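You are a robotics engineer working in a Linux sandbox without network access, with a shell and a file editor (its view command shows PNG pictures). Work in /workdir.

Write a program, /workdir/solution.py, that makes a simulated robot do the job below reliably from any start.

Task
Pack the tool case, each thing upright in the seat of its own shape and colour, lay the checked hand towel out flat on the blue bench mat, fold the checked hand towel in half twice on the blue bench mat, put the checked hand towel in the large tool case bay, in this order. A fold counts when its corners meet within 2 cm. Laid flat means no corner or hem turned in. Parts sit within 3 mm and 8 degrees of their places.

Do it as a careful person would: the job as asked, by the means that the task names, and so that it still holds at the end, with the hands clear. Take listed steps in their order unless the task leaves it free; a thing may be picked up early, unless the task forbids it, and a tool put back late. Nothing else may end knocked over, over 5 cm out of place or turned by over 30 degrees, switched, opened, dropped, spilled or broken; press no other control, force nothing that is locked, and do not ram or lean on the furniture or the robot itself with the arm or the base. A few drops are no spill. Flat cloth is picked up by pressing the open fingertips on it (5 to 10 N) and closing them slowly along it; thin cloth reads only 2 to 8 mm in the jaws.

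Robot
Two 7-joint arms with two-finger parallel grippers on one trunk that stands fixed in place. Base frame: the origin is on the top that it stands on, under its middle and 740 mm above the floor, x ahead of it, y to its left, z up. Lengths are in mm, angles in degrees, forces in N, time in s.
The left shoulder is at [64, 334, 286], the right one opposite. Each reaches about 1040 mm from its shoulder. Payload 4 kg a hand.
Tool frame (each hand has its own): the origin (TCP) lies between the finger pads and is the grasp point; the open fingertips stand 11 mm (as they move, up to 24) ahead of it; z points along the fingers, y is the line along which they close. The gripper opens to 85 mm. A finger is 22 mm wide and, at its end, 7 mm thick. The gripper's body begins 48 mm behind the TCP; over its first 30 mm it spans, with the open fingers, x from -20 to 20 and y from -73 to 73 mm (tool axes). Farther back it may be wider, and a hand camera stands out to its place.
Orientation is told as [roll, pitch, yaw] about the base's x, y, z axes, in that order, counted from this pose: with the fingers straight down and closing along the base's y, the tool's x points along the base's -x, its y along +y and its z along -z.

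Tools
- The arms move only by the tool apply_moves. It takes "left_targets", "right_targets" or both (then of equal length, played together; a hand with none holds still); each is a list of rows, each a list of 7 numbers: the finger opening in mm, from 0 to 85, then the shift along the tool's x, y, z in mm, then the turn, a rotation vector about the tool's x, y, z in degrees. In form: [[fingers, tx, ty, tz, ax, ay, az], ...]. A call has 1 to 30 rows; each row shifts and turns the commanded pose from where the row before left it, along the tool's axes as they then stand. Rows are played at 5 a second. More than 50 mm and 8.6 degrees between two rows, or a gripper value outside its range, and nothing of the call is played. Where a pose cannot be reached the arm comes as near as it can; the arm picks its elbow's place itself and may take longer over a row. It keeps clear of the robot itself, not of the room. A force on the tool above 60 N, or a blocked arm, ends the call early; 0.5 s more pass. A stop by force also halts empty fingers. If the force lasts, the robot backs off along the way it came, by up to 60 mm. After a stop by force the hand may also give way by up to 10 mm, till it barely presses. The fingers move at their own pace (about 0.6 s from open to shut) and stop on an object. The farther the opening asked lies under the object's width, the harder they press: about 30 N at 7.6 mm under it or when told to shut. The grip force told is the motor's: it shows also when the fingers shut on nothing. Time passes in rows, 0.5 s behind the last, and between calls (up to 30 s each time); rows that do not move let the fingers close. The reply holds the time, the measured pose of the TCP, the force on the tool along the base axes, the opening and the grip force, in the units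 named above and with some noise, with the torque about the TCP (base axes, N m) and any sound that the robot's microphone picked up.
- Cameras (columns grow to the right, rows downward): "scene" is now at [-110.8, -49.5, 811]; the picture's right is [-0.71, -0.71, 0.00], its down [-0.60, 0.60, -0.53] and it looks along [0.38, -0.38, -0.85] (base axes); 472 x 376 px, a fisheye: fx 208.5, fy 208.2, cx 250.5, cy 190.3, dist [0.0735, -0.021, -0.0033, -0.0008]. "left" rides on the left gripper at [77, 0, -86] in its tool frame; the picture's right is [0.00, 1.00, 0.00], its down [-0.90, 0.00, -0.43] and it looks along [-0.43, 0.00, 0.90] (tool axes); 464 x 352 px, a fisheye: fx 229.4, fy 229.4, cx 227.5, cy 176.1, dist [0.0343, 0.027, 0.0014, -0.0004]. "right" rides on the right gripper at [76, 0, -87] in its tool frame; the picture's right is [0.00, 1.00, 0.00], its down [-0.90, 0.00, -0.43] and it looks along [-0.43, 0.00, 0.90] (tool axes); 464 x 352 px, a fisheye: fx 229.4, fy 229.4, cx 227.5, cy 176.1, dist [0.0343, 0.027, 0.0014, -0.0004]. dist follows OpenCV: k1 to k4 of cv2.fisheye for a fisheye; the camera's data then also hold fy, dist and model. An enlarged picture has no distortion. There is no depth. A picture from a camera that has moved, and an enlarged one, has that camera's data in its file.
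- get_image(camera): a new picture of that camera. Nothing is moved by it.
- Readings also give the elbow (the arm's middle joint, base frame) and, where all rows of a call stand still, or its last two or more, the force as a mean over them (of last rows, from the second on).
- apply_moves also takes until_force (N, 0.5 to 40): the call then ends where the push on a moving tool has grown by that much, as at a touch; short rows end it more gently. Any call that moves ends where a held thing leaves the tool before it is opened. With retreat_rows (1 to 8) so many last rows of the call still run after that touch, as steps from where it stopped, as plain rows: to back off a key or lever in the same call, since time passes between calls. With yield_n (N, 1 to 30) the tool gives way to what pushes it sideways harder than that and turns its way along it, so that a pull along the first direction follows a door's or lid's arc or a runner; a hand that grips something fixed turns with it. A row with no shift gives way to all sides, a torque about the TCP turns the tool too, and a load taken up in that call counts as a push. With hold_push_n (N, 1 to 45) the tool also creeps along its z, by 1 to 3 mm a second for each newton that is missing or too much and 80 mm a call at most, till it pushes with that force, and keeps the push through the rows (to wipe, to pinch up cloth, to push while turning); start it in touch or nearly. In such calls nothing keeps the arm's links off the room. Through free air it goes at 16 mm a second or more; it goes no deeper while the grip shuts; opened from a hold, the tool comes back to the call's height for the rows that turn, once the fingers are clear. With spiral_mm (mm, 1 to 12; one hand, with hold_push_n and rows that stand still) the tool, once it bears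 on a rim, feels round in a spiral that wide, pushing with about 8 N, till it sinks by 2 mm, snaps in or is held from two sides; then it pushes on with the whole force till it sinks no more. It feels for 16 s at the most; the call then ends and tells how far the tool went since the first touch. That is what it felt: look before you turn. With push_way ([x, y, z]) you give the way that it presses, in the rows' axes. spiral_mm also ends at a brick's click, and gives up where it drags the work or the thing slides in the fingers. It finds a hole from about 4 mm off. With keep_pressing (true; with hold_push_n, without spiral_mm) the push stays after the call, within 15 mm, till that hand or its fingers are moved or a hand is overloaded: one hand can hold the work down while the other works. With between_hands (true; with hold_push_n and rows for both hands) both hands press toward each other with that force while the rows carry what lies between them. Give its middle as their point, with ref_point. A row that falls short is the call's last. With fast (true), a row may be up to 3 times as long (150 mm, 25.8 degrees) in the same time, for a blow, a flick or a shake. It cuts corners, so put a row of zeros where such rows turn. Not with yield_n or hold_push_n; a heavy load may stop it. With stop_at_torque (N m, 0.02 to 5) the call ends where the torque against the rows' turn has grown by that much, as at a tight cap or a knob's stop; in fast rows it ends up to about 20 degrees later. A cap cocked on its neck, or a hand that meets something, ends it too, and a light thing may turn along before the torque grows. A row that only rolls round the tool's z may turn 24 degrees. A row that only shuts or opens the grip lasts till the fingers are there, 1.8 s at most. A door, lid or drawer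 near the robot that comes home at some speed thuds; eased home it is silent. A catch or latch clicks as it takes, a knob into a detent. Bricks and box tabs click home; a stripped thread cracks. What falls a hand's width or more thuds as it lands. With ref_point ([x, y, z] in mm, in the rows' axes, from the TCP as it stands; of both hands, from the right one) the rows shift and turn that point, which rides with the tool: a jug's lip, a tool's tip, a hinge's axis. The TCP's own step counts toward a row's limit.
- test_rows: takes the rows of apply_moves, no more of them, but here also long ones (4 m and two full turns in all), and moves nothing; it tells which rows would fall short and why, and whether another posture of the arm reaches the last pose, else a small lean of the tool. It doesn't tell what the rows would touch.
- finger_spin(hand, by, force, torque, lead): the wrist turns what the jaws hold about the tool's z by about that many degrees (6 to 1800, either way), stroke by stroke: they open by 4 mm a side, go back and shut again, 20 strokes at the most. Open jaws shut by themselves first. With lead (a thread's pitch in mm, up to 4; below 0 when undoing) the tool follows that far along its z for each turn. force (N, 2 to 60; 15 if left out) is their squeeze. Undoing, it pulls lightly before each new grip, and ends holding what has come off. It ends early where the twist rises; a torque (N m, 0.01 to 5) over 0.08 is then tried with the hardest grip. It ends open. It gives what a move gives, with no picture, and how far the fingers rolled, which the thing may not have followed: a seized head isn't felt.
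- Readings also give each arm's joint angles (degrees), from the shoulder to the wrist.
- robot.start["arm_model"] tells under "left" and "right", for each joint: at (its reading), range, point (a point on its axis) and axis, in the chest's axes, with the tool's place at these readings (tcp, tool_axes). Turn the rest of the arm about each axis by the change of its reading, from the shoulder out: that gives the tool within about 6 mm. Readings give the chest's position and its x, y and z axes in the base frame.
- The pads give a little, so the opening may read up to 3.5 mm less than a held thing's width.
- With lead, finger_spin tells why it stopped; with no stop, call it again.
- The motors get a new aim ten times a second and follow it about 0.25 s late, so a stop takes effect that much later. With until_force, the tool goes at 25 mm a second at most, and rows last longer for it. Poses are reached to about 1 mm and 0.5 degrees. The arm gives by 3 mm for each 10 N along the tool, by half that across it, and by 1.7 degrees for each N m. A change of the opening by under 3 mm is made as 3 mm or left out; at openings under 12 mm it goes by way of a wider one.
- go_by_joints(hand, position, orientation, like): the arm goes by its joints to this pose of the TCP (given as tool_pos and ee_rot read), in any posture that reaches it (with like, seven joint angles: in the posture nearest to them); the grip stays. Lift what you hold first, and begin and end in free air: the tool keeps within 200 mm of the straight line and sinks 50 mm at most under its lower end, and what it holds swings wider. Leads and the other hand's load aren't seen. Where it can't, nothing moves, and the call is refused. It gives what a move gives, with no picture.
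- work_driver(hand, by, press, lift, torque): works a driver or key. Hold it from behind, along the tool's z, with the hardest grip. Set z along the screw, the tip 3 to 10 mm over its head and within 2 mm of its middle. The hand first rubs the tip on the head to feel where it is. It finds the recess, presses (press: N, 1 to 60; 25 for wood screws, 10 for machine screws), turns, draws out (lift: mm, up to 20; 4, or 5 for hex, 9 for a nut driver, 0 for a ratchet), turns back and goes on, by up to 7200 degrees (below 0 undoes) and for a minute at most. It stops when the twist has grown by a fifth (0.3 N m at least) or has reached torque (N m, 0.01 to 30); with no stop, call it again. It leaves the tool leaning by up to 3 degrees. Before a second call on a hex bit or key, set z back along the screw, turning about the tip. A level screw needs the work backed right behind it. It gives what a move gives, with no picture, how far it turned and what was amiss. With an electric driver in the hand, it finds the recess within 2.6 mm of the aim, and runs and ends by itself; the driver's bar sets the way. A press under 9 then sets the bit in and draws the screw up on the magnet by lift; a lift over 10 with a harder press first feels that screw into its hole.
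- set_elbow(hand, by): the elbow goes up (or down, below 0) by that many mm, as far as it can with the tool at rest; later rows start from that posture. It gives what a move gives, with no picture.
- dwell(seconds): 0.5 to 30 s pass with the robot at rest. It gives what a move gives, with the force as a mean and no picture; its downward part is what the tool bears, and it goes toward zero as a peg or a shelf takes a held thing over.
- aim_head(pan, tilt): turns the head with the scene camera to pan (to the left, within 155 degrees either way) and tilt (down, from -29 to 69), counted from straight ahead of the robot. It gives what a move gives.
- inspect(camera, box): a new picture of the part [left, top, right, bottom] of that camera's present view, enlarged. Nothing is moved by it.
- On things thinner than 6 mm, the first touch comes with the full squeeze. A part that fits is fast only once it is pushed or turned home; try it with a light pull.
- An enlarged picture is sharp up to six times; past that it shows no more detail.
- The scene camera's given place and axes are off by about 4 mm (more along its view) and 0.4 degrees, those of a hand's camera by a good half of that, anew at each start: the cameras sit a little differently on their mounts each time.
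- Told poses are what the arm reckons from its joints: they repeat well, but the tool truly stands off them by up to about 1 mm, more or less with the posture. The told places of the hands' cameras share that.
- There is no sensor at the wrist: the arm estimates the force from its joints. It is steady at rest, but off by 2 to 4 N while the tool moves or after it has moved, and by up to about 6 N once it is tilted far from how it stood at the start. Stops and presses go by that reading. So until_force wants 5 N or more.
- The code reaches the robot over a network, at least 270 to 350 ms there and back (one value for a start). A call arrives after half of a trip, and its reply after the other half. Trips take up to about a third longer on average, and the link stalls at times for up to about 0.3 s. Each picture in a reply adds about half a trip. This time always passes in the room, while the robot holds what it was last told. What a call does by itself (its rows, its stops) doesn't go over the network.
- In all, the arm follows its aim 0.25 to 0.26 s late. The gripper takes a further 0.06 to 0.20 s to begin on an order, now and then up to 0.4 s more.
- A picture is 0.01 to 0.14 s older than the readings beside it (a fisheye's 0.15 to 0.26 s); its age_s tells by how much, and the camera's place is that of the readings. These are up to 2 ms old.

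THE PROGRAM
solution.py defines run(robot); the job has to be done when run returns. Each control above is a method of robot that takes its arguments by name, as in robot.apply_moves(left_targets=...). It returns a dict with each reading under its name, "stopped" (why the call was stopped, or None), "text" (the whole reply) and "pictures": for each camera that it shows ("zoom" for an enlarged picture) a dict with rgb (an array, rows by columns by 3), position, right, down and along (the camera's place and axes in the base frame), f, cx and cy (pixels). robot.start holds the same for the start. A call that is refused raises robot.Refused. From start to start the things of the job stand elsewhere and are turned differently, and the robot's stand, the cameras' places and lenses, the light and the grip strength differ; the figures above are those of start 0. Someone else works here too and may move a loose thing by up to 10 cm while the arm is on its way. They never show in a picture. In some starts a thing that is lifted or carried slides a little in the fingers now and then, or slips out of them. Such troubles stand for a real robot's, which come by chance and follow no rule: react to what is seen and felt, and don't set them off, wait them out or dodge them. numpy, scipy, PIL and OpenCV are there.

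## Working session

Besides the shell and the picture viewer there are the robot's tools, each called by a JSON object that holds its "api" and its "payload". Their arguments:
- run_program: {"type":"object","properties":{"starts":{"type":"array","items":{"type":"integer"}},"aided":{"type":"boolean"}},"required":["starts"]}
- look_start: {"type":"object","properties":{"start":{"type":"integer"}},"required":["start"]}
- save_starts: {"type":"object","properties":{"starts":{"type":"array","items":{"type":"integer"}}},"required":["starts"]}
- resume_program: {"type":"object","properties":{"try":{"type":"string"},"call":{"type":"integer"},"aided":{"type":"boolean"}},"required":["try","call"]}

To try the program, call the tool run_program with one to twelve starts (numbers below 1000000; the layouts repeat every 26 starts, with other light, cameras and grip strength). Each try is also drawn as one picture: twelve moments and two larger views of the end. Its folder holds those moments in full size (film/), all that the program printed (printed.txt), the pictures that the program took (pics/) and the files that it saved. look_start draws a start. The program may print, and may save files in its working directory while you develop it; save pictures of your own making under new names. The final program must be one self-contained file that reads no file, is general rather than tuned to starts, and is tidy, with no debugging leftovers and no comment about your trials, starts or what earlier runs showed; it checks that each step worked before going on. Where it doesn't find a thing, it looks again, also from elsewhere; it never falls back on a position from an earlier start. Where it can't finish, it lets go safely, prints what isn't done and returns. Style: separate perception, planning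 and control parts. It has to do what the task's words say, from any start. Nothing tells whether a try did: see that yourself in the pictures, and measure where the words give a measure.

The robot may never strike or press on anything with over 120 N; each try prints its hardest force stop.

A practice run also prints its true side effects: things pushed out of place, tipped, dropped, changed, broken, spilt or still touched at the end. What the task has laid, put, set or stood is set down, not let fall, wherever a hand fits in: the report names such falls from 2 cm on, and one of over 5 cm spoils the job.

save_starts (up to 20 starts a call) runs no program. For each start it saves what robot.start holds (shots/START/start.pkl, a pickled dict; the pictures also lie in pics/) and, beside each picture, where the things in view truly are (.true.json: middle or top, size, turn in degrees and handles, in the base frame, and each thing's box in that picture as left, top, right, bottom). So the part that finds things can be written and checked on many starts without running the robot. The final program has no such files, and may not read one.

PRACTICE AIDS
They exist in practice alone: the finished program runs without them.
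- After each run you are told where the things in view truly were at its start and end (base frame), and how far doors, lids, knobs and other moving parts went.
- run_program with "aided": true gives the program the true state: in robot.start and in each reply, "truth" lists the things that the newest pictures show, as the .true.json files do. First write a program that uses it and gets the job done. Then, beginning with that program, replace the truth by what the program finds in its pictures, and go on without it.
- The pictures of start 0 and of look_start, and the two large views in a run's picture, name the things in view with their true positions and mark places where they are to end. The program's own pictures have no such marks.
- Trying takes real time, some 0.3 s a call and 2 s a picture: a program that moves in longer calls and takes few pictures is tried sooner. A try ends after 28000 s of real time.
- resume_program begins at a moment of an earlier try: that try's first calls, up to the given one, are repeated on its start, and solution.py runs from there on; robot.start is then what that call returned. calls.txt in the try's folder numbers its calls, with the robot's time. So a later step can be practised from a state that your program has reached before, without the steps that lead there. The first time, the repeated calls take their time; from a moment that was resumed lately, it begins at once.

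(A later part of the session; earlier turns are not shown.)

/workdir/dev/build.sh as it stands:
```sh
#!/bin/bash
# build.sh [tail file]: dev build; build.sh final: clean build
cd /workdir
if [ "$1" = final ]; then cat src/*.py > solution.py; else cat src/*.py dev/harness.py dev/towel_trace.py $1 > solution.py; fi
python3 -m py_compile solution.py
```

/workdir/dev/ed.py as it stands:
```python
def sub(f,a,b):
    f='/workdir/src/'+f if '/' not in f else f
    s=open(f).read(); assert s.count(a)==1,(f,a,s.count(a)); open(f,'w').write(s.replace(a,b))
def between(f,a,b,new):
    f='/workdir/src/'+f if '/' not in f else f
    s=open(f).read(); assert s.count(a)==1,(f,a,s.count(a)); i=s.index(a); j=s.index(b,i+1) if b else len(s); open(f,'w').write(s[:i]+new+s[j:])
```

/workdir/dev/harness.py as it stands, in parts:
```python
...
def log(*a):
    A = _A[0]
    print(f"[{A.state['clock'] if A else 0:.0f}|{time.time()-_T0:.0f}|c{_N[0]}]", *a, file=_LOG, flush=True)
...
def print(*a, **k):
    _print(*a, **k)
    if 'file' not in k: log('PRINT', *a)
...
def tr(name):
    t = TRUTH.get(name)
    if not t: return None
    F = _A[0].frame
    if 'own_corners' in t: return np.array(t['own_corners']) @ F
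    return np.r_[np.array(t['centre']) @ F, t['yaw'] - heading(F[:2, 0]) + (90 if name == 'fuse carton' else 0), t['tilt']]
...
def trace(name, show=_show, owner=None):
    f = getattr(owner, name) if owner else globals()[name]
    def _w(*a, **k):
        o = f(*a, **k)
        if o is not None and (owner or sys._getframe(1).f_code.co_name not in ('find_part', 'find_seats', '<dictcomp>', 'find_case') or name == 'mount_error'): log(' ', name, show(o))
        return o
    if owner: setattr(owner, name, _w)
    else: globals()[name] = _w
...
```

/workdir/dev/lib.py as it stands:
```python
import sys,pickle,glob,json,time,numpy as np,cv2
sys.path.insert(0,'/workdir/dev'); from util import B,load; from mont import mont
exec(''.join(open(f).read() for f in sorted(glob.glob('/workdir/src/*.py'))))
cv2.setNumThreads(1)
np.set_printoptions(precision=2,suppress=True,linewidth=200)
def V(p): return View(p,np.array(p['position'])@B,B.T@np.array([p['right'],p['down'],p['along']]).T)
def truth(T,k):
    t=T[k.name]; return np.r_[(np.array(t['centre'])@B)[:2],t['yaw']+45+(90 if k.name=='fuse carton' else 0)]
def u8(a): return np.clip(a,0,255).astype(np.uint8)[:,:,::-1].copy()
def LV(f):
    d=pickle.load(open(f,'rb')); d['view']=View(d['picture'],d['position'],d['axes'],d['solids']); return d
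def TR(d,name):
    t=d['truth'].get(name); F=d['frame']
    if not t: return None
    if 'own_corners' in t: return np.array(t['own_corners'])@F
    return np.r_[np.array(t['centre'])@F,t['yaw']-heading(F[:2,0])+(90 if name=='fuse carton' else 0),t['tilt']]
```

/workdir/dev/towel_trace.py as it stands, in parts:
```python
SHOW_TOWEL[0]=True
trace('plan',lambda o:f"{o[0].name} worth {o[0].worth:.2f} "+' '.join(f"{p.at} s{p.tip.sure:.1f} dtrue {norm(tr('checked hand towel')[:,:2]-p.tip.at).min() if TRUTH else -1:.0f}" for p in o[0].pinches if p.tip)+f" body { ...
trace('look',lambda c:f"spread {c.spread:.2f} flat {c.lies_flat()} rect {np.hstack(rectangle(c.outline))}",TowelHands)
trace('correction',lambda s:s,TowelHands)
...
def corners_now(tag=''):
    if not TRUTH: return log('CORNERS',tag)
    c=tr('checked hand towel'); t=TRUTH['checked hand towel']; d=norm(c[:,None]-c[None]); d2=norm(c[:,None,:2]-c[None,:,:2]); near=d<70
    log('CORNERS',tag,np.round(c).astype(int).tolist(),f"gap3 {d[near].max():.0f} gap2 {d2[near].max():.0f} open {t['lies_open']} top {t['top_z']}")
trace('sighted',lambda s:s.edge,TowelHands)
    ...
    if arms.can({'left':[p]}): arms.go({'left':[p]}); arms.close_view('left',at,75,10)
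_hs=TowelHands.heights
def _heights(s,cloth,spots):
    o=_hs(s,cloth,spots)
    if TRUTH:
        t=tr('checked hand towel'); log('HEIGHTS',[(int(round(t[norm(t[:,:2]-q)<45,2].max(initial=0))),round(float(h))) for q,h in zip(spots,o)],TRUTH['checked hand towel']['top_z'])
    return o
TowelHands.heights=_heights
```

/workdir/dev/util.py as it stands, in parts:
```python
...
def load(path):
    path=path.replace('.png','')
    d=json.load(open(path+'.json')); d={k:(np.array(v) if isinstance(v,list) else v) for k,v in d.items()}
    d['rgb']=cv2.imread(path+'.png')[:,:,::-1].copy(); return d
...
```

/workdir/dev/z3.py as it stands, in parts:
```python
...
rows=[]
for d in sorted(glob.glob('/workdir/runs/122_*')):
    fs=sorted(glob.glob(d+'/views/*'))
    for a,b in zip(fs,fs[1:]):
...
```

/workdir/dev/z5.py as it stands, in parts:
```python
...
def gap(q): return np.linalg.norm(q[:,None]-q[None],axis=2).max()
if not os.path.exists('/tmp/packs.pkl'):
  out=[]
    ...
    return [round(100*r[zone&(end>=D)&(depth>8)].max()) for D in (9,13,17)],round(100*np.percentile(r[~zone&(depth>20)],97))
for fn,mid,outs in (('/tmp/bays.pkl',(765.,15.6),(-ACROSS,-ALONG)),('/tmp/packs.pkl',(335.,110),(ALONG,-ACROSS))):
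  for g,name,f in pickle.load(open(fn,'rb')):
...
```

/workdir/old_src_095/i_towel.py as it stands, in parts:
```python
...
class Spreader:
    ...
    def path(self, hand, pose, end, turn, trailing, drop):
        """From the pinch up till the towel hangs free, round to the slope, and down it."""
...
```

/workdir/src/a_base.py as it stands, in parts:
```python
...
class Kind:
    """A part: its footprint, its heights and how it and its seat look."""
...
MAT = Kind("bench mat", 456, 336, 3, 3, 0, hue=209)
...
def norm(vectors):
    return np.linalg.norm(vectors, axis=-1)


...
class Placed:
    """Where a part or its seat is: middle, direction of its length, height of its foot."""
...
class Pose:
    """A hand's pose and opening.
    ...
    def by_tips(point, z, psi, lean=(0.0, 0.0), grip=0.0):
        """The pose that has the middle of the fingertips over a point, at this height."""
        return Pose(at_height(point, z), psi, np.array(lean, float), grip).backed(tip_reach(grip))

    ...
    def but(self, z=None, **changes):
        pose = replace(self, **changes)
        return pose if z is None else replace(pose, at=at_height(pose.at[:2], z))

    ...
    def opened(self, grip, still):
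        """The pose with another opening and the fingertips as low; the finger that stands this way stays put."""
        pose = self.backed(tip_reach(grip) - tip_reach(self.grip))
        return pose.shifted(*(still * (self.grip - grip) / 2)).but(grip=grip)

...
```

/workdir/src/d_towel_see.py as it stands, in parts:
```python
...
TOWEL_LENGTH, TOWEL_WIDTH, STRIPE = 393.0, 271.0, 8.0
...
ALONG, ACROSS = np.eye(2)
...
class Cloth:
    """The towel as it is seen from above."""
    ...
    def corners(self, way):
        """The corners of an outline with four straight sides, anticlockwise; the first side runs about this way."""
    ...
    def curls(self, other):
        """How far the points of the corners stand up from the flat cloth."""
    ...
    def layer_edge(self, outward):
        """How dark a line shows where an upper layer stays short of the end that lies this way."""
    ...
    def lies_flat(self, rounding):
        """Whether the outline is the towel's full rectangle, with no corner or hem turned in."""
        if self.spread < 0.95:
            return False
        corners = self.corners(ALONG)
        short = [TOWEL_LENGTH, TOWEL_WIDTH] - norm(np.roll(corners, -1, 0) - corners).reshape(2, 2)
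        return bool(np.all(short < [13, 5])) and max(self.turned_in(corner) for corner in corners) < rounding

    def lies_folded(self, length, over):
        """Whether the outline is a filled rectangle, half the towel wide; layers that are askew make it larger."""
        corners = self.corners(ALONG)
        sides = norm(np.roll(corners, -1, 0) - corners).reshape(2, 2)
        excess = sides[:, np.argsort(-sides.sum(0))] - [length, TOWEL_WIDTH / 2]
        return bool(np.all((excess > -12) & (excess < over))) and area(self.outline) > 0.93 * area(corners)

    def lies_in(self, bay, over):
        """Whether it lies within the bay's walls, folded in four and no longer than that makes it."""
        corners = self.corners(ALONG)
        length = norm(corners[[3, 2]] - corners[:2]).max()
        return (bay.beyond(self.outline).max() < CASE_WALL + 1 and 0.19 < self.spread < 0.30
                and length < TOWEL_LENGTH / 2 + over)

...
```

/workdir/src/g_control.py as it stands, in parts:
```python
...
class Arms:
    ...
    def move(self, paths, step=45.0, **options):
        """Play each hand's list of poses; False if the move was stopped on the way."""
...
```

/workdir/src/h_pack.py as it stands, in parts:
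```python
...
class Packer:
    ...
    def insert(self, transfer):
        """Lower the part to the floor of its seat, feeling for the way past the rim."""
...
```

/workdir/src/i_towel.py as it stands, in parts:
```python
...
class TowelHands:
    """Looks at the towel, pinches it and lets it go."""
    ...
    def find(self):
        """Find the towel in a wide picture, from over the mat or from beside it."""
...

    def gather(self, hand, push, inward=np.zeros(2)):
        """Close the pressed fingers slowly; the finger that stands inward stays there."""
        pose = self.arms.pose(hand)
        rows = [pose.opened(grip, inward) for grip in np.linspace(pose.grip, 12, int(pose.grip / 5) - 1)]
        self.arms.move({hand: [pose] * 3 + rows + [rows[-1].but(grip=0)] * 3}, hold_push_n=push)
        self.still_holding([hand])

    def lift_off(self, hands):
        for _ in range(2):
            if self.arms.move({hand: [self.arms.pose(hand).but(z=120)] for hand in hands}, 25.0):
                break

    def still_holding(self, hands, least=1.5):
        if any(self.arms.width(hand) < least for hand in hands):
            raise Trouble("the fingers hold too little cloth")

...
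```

```bash
cd /workdir && cat > /tmp/e2.py <<'EOF'
import sys; sys.path.insert(0,'/workdir/dev')
from ed import *
between('i_towel.py',"    def gather(self, hand, push","    def lift_off(",'''    def gather(self, hand, push, inward=np.zeros(2)):
        """Close the pressed fingers slowly. The finger that stands inward stays there, and the other one stays low."""
        pose, rows = self.arms.pose(hand), []
        for grip in np.linspace(pose.grip, 12, int(pose.grip / 5) - 1):
            tips, lean = pose.opened(grip, inward).tips(), pose.lean + 5 * (1 - grip / pose.grip) * inward
            rows.append(Pose.by_tips(tips[:2], tips[2], pose.psi, lean, grip))
        self.arms.move({hand: [pose] * 3 + rows + [rows[-1].but(grip=0)] * 3}, hold_push_n=push)
        self.still_holding([hand])

''')
sub('dev/towel_trace.py','''_hs=TowelHands.heights
def _heights(s,cloth,spots):
    o=_hs(s,cloth,spots)
    if TRUTH:
        t=tr('checked hand towel'); log('HEIGHTS',[(int(round(t[norm(t[:,:2]-q)<45,2].max(initial=0))),round(float(h))) for q,h in zip(spots,o)],TRUTH['checked hand towel']['top_z'])
    return o
TowelHands.heights=_heights
''','''_hs=Cloth.curls
def _heights(s,other):
    o=_hs(s,other)
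    t=tr('checked hand towel'); log('HEIGHTS',[(int(round(t[norm(t[:,:2]-q)<45,2].max(initial=0))) if TRUTH else 0,round(float(h))) for q,h in zip(s.corners(ALONG),o)])
    return o
Cloth.curls=_heights
trace('layer_edge',lambda o:f'{o:.3f}',Cloth)
''')
sub('dev/towel_trace.py',"flat {c.lies_flat()}","flat {c.lies_flat(8.5)}")
EOF
python3 /tmp/e2.py && cat > dev/z6.py <<'EOF'
from lib import *
mat=Placed(MAT,np.array([425.,44.5])); bay=Placed(Kind('b',172,240,0,0,0),np.array([765.,15.6]))
for fn,mid,out in (('/tmp/bays.pkl',(765.,15.6),-ACROSS),('/tmp/packs.pkl',(335.,110),ALONG)):
  for g,name,f in pickle.load(open(fn,'rb')):
    if int(name[:3])<116: continue
    A=LV(f); c=Cloth.find(A['view'],np.array(mid),400,mat)
    if c is None or not c.whole: continue
    ok=c.lies_in(bay,10.5) if out[1] else c.lies_folded(TOWEL_LENGTH/2,[8,11.5])
    print(f"{g:.0f}:{'T' if ok else 'f'}{100*c.layer_edge(out):.0f}",end=' ')
  print('\n')
d=sorted(glob.glob('/workdir/runs/122_*'))[0]; fs=sorted(glob.glob(d+'/views/*'))
for a,b in zip(fs,fs[1:]):
    if '_heights' in pickle.load(open(b,'rb'))['who']:
        A=LV(a); t=time.time()
        if A['truth']['checked hand towel']['lies_open']>.9: print(Cloth.find(A['view'],mat.at,680,mat).curls(LV(b)['view']),TR(A,'checked hand towel').round().tolist(),time.time()-t)
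EOF
cd dev && python3 z6.py; cd ..; cat src/h_pack.py
```

```text
8:T6 8:T5 9:T5 12:T4 15:T4 15:T6 15:T6 18:T10 19:T6 20:T12 20:T6 21:T7 36:f9 42:T18 52:f13 63:T25 63:T25 

7:T5 8:T6 8:T6 9:T6 11:T6 12:T5 12:T5 13:T6 13:T4 14:T6 14:T4 14:T5 14:T5 15:T6 15:f5 16:T5 17:f6 17:T4 17:T5 18:T4 18:T5 18:T6 19:f5 21:T5 23:f5 23:f6 24:T5 27:f5 30:T6 30:f15 45:f5 49:f10 63:T6 

[ 0.5 -2.5 -0.5  1.5] [[227.0, -71.0, 4.0], [229.0, 203.0, 10.0], [622.0, 203.0, 5.0], [620.0, -70.0, 5.0]] 0.14725351333618164
[1. 0. 2. 0.] [[629.0, 203.0, 4.0], [623.0, -71.0, 5.0], [234.0, -70.0, 9.0], [238.0, 204.0, 7.0]] 0.26328420639038086


# =============================================================================
# The job: finding the way round the bench, and packing the case
# =============================================================================

class Bench:
    """What has been seen on the bench. The right hand works at the case."""

    def __init__(self, arms):
        self.arms = arms
        self.mat = self.case = None

    def survey(self):
        if not self.mat:
            self.find_mat()
        self.park("left")
        self.find_case()

    def find_mat(self):
        for pan in (None, -45, 0, -90, 45, 90):
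            if pan is not None:
                self.arms.robot.aim_head(pan=pan, tilt=55)
            view = self.arms.wide_view("scene")
            mat = find_large(view, MAT, (0, 0), 2000)
            if mat:
                mat = fit_thing(view, mat, 10.0, 4.0)
                yaw = mat.yaw + (180 if mat.at @ unit(mat.yaw) < 0 else 0)
                self.arms.set_frame(yaw)
                self.mat = replace(mat, at=turned(mat.at, -yaw), yaw=0.0)
                return
        raise Trouble("the blue mat is not to be seen")

    def park(self, hand):
        """Draw a hand back, high up before its shoulder."""
        arms, reach = self.arms, self.arms.reach[hand]
        spot = at_height(reach.shoulder[:2] + (260, 20 if hand == "left" else -30), 330)
        if norm(arms.pose(hand).at - spot) > 10:
            arms.go({hand: over(arms.pose(hand), reach.unwound(Pose(spot, 180.0, grip=arms.grip[hand])), 100)})
        arms.raise_elbow(hand)

    def go_to_look(self, spot, z, psi=180.0, hand="right"):
        """Bring the hand's camera to look down on a spot; False if it can't get there."""
        arms, reach = self.arms, self.arms.reach[hand]
        pose = reach.eased(reach.unwound(Pose(at_height(spot, z), psi, grip=arms.grip[hand])))
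        path = over(arms.pose(hand), pose)
        if norm(spot - reach.shoulder[:2]) < 150 or not arms.can({hand: path}):
            return False
        arms.go({hand: path})
        arms.raise_elbow(hand)
        return True

    def find_case(self):
        """Find the case and its seats; seeing them from all sides also shows how the camera sits."""
        arms = self.arms
        for offset in ((300, -75), (450, -75), (300, 75), (0, -200)):
            if not self.go_to_look(self.mat.outward(offset), 330, 270):
                continue
            view = arms.wide_view("right")
            body = find_large(view, CASE, view.position[:2], 1000)
            seats = find_seats(view, body) if body else {}
            if len(seats) >= 3:
                break
        else:
            raise Trouble("the tool case is not to be seen")
        overview, middle = view, np.mean([seat.at for seat in seats.values()], 0)
        seats.update(find_seats(arms.close_view("right", middle, 160, CASE_FLOOR), body))
        sights = []
        for offset, z, psi in (((0, 0), 150, 270), ((-25, 60), 110, 190), ((-25, -60), 110, 170), ((0, 0), 150, 90)):
            if self.go_to_look(middle + offset, z, psi):
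                view = arms.close_view("right", middle + offset, z, CASE_FLOOR)
                if len(seats) < len(KINDS):
                    seats = {**find_seats(view, body), **seats}
                sights.append((view, {kind: fit_seat(view, seat, 6.0) for kind, seat in seats.items()
                                      if shows_seat(view, seat)}))
        error, middles = mount_error(sights)
        arms.camera_error["right"] = error
        overview = overview.corrected(error)
        self.mat = fit_thing(overview, self.mat, 15.0, 2.5)
        self.case = Case(fit_thing(overview, body, 15.0, 4.0),
                         {kind: replace(seats[kind], at=at) for kind, at in middles.items()})

    def find_case_again(self):
        """Look where the case has got to."""
        case = self.case
        if not self.go_to_look(case.body.at - (110, 40), 330, 270):
            raise Trouble("the case is out of reach")
        view = self.arms.wide_view("right")
        body = find_large(view, CASE, case.body.at, 700)
        if not body:
            raise Trouble("the case is not to be seen")
        body = fit_thing(view, body, 15.0, 4.0)
        case.body = replace(body, yaw=case.body.yaw + wrap(body.yaw - case.body.yaw, 180))
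        seats = [seat for kind, seat in find_seats(view, body).items()
                 if kind in case.layout and norm(seat.at - case.seat(kind).at) < 15]
        if seats:
            case.follow(seats)

    def foot_at(self, point):
        if self.case.body.beyond(point) < 0:
            return CASE_FLOOR
        return MAT.height if self.mat.beyond(point) < 0 else 0.0


class Packer:
    """Packs the parts into their seats, one by one, and checks each.

    A part is loose (it stands upright at a known place), astray (it was last near a spot, in any attitude) or packed.
    """

    def __init__(self, bench):
        self.bench, self.arms, self.reach = bench, bench.arms, bench.arms.reach["right"]
        self.loose, self.astray, self.packed = {}, {}, set()
        self.tries, self.troubles = dict.fromkeys(KINDS, 0), dict.fromkeys(KINDS, 0)
        self.rescuer = Rescuer(self)
        self.look_ways = cycle((180.0, 230.0, 130.0))

    def run(self):
        self.search([kind for kind in self.unpacked() if kind not in self.astray])
        self.pack_all()
        self.review()
        self.pack_all()

    def unpacked(self):
        return [kind for kind in KINDS if kind in self.bench.case.layout and kind not in self.packed]

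    def pack_all(self):
        while left := [kind for kind in self.unpacked() if self.tries[kind] < 14 and self.troubles[kind] < 6]:
            kind = min(left, key=lambda kind: self.awkwardness(kind) + 4 * self.troubles[kind])
            self.tries[kind] += 1
            try:
                (self.rescuer.step if kind in self.astray else self.pack)(kind)
            except Trouble as trouble:
                print(f"{kind.name}: {trouble}")
                self.troubles[kind] += 1
                in_hand = Placed(kind, self.arms.pose("right").at[:2])
                self.astray[kind] = self.astray.get(kind) or self.loose.pop(kind, in_hand)
                self.arms.let_go("right")

    # ---- looking for parts

    def search_spots(self):
        """Lines of spots along the bench, from the case toward the robot."""
        mat, case = self.bench.mat, self.bench.case.body
        far = mat.inward(case.at)[0] + CASE.length / 2 - 70
        spots = [mat.outward([x, y]) for y in (-MAT.width / 2 - 65, -70, 90)
                 for x in np.arange(far, -MAT.length / 2, -165)]
        return [spot for spot in spots if spot[0] > self.reach.shoulder[0] + 100]

    def search(self, kinds, near=None):
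        """Look along the bench, or outward from a place, till these parts are found."""
        for kind in kinds:
            self.loose.pop(kind, None)
        spots = self.search_spots()
        if near is not None:
            spots = [near] + sorted(spots, key=lambda spot: norm(spot - near))
        psi = next(self.look_ways)
        for spot in spots:
            if all(kind in self.loose and self.loose[kind].score > 0.55 for kind in kinds):
                return
            if self.bench.go_to_look(spot, 200, psi):
                self.note_parts(self.arms.close_view("right", spot, 140), kinds, spot, 340)

    def note_parts(self, view, kinds, spot, size):
        def ruled_out(part):
            seat = self.bench.case.seat(part.kind)
            taken = [other for other in self.things_but(part.kind) if other.kind.hue is not None
                     or other.kind in self.packed or other.score > part.score]
            return norm(part.at - seat.at) < 12 or any(other.beyond(part.at) < 5 for other in taken)

        for kind in sorted(kinds, key=lambda kind: kind.hue is None):
            part = find_part(view, kind, spot, size, self.bench.foot_at, ruled_out)
            if part and (kind not in self.loose or part.score > self.loose[kind].score):
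                self.loose[kind] = part

    # ---- choosing what to do

    def parts_but(self, kind):
        parts = {**self.loose, **self.astray, **{other: self.bench.case.seat(other) for other in self.packed}}
        return [part for other, part in parts.items() if other is not kind]

    def things_but(self, kind):
        return self.parts_but(kind) + self.bench.case.walls()

    def awkwardness(self, kind):
        """Fallen parts go first, then those on the mat, then low ones; hemmed-in ones wait."""
        if kind in self.astray:
            return -14.0
        if kind not in self.loose:
            return 30.0
        part = self.loose[kind]
        ways = grips(part, self.things_but(kind), self.reach)
        return (ways[0].cost if ways else 25.0) + (-12 if part.foot == MAT.height else 0.7 * KINDS.index(kind))

    def resting_place(self, kind):
        """A free spot on the mat, where a part can be gripped anew."""
        things = self.things_but(kind)
        spots = [self.bench.mat.outward(spot) for spot in ((120, 0), (20, 0), (120, 100), (20, 100), (-80, 100))]
        return Placed(kind, max(spots, key=lambda spot: min(75.0, *(thing.beyond(spot) for thing in things))),
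                      0.0, MAT.height)

    def plan(self, part):
        """The best transfer that the arm can make: to the seat, or else to the mat for a new grip."""
        things = self.things_but(part.kind)
        ways = grips(part, things, self.reach)
        found = transfers(ways, self.bench.case.seat(part.kind), things, self.reach, True)[:8]
        found += [replace(way, cost=way.cost + 3)
                  for way in transfers(ways, self.resting_place(part.kind), things, self.reach, False)[:14]]
        for transfer in sorted(found, key=lambda way: way.cost):
            grip = transfer.grip.pose
            path = over(self.arms.pose("right"), grip.backed(85)) + [grip] + carry_path(transfer, things)
            if self.arms.can({"right": path + [transfer.pose()]}):
                return transfer
        raise Trouble("no grip is in reach")

    # ---- doing it

    def pack(self, kind):
        if kind not in self.loose:
            self.search([kind])
        self.arms.raise_elbow("right")
        transfer = self.approach(kind)
        self.take(transfer)
        if not transfer.seated:
            self.lower(transfer)
            return self.release(transfer)
        aimed = self.aim_at_seat(transfer)
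        if aimed and self.insert(aimed):
            self.release(aimed)
            return self.check(aimed)
        self.put_by(transfer)
        self.bench.find_case_again()
        raise Trouble("it didn't go into its seat")

    def approach(self, kind):
        """Stand over the part, and make sure that it is still where it was."""
        for _ in range(5):
            if kind not in self.loose:
                raise Trouble("it is not to be seen")
            part = self.loose[kind]
            transfer = self.plan(part)
            self.arms.go({"right": over(self.arms.pose("right"), transfer.grip.pose.backed(85).but(grip=85))})
            view = self.arms.close_view("right", part.at, kind.length / 2 + 35, part.foot + kind.body)
            seen = find_part(view, kind, part.at, kind.length + 70, lambda at: part.foot)
            if not seen:
                self.search([kind], near=part.at)
                continue
            self.loose[kind] = seen
            turn = 0.0 if kind.round else wrap(seen.yaw - part.yaw, 180)
            if norm(seen.at - part.at) < 8 and abs(turn) < 6:
                return replace(transfer, grip=transfer.grip.moved_to(seen), turn=transfer.turn - turn)
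        raise Trouble("it doesn't stay in one place")

    def take(self, transfer):
        arms, grip = self.arms, transfer.grip
        arms.settle("right", grip.pose.shifted(z=grip.part.kind.height + 4))
        if not arms.move({"right": [grip.pose]}, 4.0, until_force=12):
            raise Trouble("the fingers came down on something")
        arms.go({"right": [grip.holding()] * 2})
        if not -6 < arms.width("right") - grip.width < 2:
            raise Trouble("the fingers did not close on it as they should")
        del self.loose[grip.part.kind]
        arms.go({"right": carry_path(transfer, self.things_but(grip.part.kind))}, 35.0)
        self.still_holding(transfer)

    def still_holding(self, transfer):
        if self.arms.width("right") < transfer.grip.width - 7:
            raise Trouble("it slipped out")

    def aim_at_seat(self, transfer):
        """The transfer as it has to be for the seat that is now seen, or None."""
        seat = transfer.place
        view = self.arms.close_view("right", seat.at, seat.kind.length / 2 + 25, CASE_FLOOR)
        seen = fit_seat(view, seat, 6.0, 4.0)
        if seen.score < 0.35:
            return None
        self.bench.case.follow([seen])
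        turn = 0.0 if seat.kind.round else seen.yaw - seat.yaw
        return replace(transfer, place=seen, turn=transfer.turn + turn)

    def lower(self, transfer):
        """Bring the part down till it touches; tells how far above its place that was."""
        arms, pose = self.arms, transfer.pose()
        near = pose.shifted(z=RIM_TOP - CASE_FLOOR + 7)
        if norm((arms.pose("right").at - pose.at)[:2]) > 5:
            arms.go({"right": [pose.but(z=max(arms.pose("right").at[2], near.at[2]))]}, 25.0)
        arms.settle("right", near)
        self.still_holding(transfer)
        arms.move({"right": [pose.shifted(z=-1.0)]}, 1.8, until_force=7)
        self.still_holding(transfer)
        return arms.pose("right").at[2] - pose.at[2]

    def insert(self, transfer):
        """Lower the part to the floor of its seat, feeling for the way past the rim."""
        psi = transfer.pose().psi
        for shift in ((0, 0), (1.8, 0), (-1.8, 0), (0, 1.5), (0, -1.5), (3.6, 0), (-3.6, 0)):
            place = replace(transfer.place, at=transfer.place.at + turned(np.array(shift, float), psi))
            short = self.lower(replace(transfer, place=place))
            if not 6 < short < 12:
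                return short < 3
            self.arms.go({"right": [self.arms.pose("right").shifted(z=6)]})
        return False

    def release(self, transfer):
        opened = self.arms.pose("right").but(grip=transfer.grip.width + 6)
        self.arms.go({"right": [opened, opened, opened.shifted(z=45)]}, 15.0)
        self.loose[transfer.place.kind] = transfer.place

    def put_by(self, transfer):
        """Stand the part that is held on the mat."""
        spot = self.resting_place(transfer.place.kind)
        aside = replace(transfer, place=replace(spot, yaw=transfer.place.yaw), seated=False)
        high = transfer.pose().at[2] + 55
        self.arms.go({"right": [self.arms.pose("right").but(z=high), aside.pose().but(z=high),
                                aside.pose().shifted(z=25)]}, 30.0)
        self.lower(aside)
        self.release(aside)

    def check(self, transfer):
        place, kind = transfer.place, transfer.place.kind
        self.arms.go({"right": [transfer.pose().backed(85).but(grip=85)]})
        view = self.arms.close_view("right", place.at, kind.length / 2 + 25, place.foot + kind.body)
        if not sits_in(view, place):
            raise Trouble("it doesn't sit in its seat")
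        del self.loose[kind]
        self.packed.add(kind)

    def review(self):
        """Look over the packed parts from two sides; one that is not seen in its seat is astray."""
        bench = self.bench
        doubtful = [bench.case.seat(kind) for kind in self.packed]
        middle = np.mean([bench.case.seat(kind).at for kind in bench.case.layout], 0)
        for offset, psi in (((-25, 60), 190), ((-25, -60), 170)):
            if doubtful and bench.go_to_look(middle + offset, 110, psi):
                view = self.arms.close_view("right", middle + offset, 120, RIM_TOP)
                doubtful = [seat for seat in doubtful if not sits_in(view, seat)]
        for seat in doubtful:
            self.packed.remove(seat.kind)
            self.astray[seat.kind] = seat


class Rescuer:
    """Finds a part that is astray, and stands it upright on the mat, a quarter turn at a time."""

    def __init__(self, packer):
        self.packer, self.bench, self.arms, self.reach = packer, packer.bench, packer.arms, packer.reach

    def step(self, kind):
        packer, bench = self.packer, self.bench
        part = self.locate(kind)
        packer.astray[kind], things = part.bounds(), packer.things_but(kind)
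        upright, seat = part.placed(), bench.case.seat(kind)
        if part.tilt() < 8 and upright.foot < CASE_FLOOR + 3.5 and norm(upright.at - seat.at) < 3:
            del packer.astray[kind]
            return packer.packed.add(kind)
        if part.tilt() < 15 and upright.foot < 8 and bench.mat.beyond(upright.corners()).max() < 0 \
                and grips(upright, things, self.reach):
            return self.stands(upright)
        ways = rightings(part, packer.resting_place(kind), things, [bench.mat, *bench.case.floors()], self.reach)
        for way in ways[:40:4]:
            path = over(self.arms.pose("right"), way.pick.backed(70)) + [way.pick] + righting_path(part, way, things)
            if self.arms.can({"right": path + [way.put]}):
                return self.right(part, way, things)
        self.shove(part, things)

    def stands(self, part):
        del self.packer.astray[part.kind]
        self.packer.loose[part.kind] = replace(part, foot=MAT.height)

    # ---- finding it

    def locate(self, kind):
        """Look where the part was last, then farther off, and examine each trace of it."""
        packer, bench, arms = self.packer, self.bench, self.arms
        last, seat = packer.astray[kind].at, bench.case.seat(kind)
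        examined = []
        for spot in [last, last] + sorted(packer.search_spots(), key=lambda spot: norm(spot - last)):
            if not bench.go_to_look(spot, 200, next(packer.look_ways)):
                continue
            view = arms.close_view("right", spot, 170, 20)
            spots = traces(view, kind, spot, 400, packer.parts_but(kind) + self.look_alikes(kind))
            spots += [place for place in (last, seat.at) if norm(place - spot) < 120]
            guesses = [self.fit([view], kind, place) for place in spots
                       if bench.mat.inward(place)[1] < MAT.width / 2 and norm(place - self.reach.shoulder[:2]) > 150]
            for guess in sorted(guesses, key=lambda guess: -guess.score)[:3]:
                if guess.score > 0.5 and all(norm(guess.middle - part.middle) > 25 for part in examined):
                    examined.append(self.examine(guess))
                    if examined[-1].score > 1.05:
                        break
            best = max(examined, key=lambda part: part.score, default=None)
            if best and best.score > kind.sure:
                return best
        raise Trouble("it is not to be seen")

    def look_alikes(self, kind):
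        """Empty seats and other parts that have this part's colour."""
        packer, case = self.packer, self.bench.case
        seats = [replace(case.seat(other), kind=replace(other, body=0)) for other in case.layout if other not in packer.packed]
        return [thing for thing in seats + packer.parts_but(kind) if thing.kind.hue == kind.hue]

    def fit(self, views, kind, spot):
        bench, things = self.bench, self.packer.things_but(kind)
        lowest = min(bench.foot_at(spot + offset) for offset in 15 * unit(np.arange(0, 360, 90)))
        highest = max([MAT.height] + [thing.foot + thing.kind.height for thing in things + bench.case.floors()
                                      if thing.beyond(spot) < kind.length / 2 + 10])
        return fit_tumbled(views, kind, spot, (lowest, highest + 2), things, self.look_alikes(kind))

    def examine(self, guess):
        """Look at a part from above and from four sides."""
        spot, views = guess.middle[:2], []
        for turn, off, z in ((315, 125, 85), (225, 125, 85), (180, 0, 110), (135, 125, 85), (45, 125, 85)):
            psi = turn + heading(spot - self.reach.shoulder[:2])
            if self.bench.go_to_look(spot + (HAND_CAMERA[0] - off) * unit(psi), z, psi):
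                views.append(self.arms.close_view("right", spot, 75, 20))
        return self.fit(views, guess.kind, spot) if len(views) > 2 else replace(guess, score=0.0)

    # ---- moving it

    def right(self, part, way, things):
        arms, astray = self.arms, self.packer.astray
        arms.go({"right": over(arms.pose("right"), way.pick.backed(70))})
        arms.settle("right", way.pick.backed(45))
        if not arms.move({"right": [way.pick]}, 4.0, until_force=12) and norm(arms.pose("right").at - way.pick.at) > 4:
            raise Trouble("the fingers came down on something")
        arms.go({"right": [arms.pose("right").but(grip=way.put.grip)] * 2})
        if not -6 < arms.width("right") - way.width < 3:
            self.release(way.pick.grip)
            raise Trouble("the fingers did not close on it as they should")
        del astray[part.kind]
        arms.go({"right": righting_path(part, way, things)}, 30.0)
        if not arms.holds("right"):
            raise Trouble("it slipped out")
        astray[part.kind] = way.after.bounds()
        arms.move({"right": [way.put.shifted(z=-4)]}, 2.5, until_force=7)
        self.release(way.width + 10)
        if way.after.tilt() < 1:
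            self.stands(way.after.placed())

    def release(self, opening):
        opened = self.arms.pose("right").but(grip=opening)
        self.arms.go({"right": [opened, opened, opened.backed(45), opened.backed(45).but(z=110)]}, 20.0)
        self.arms.go({"right": [self.arms.pose("right").but(grip=85)]})

    def shove(self, part, things):
        """Slide the part clear with the fingertips on its top, or in its hole."""
        arms = self.arms
        pose, shift = shoving(part, things, self.bench.mat.at, self.reach)
        arms.go({"right": over(arms.pose("right"), pose.shifted(z=15))})
        touched = not arms.move({"right": [pose.shifted(z=part.middle[2] - pose.tips()[2])]}, 3.0, until_force=7)
        arms.move({"right": [arms.pose("right").shifted(*shift)]}, 5.0, **(dict(hold_push_n=8) if touched else dict(until_force=9)))
        arms.go({"right": [arms.pose("right").but(z=110), arms.pose("right").but(z=110, grip=85)]})
        self.packer.astray[part.kind] = replace(part, middle=part.middle + at_height(shift, 0)).bounds()
        self.bench.find_case_again()
```

```bash
cd /workdir && dev/build.sh final && python3 -m pyflakes solution.py 2>/dev/null
```

```text
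(no output)
```

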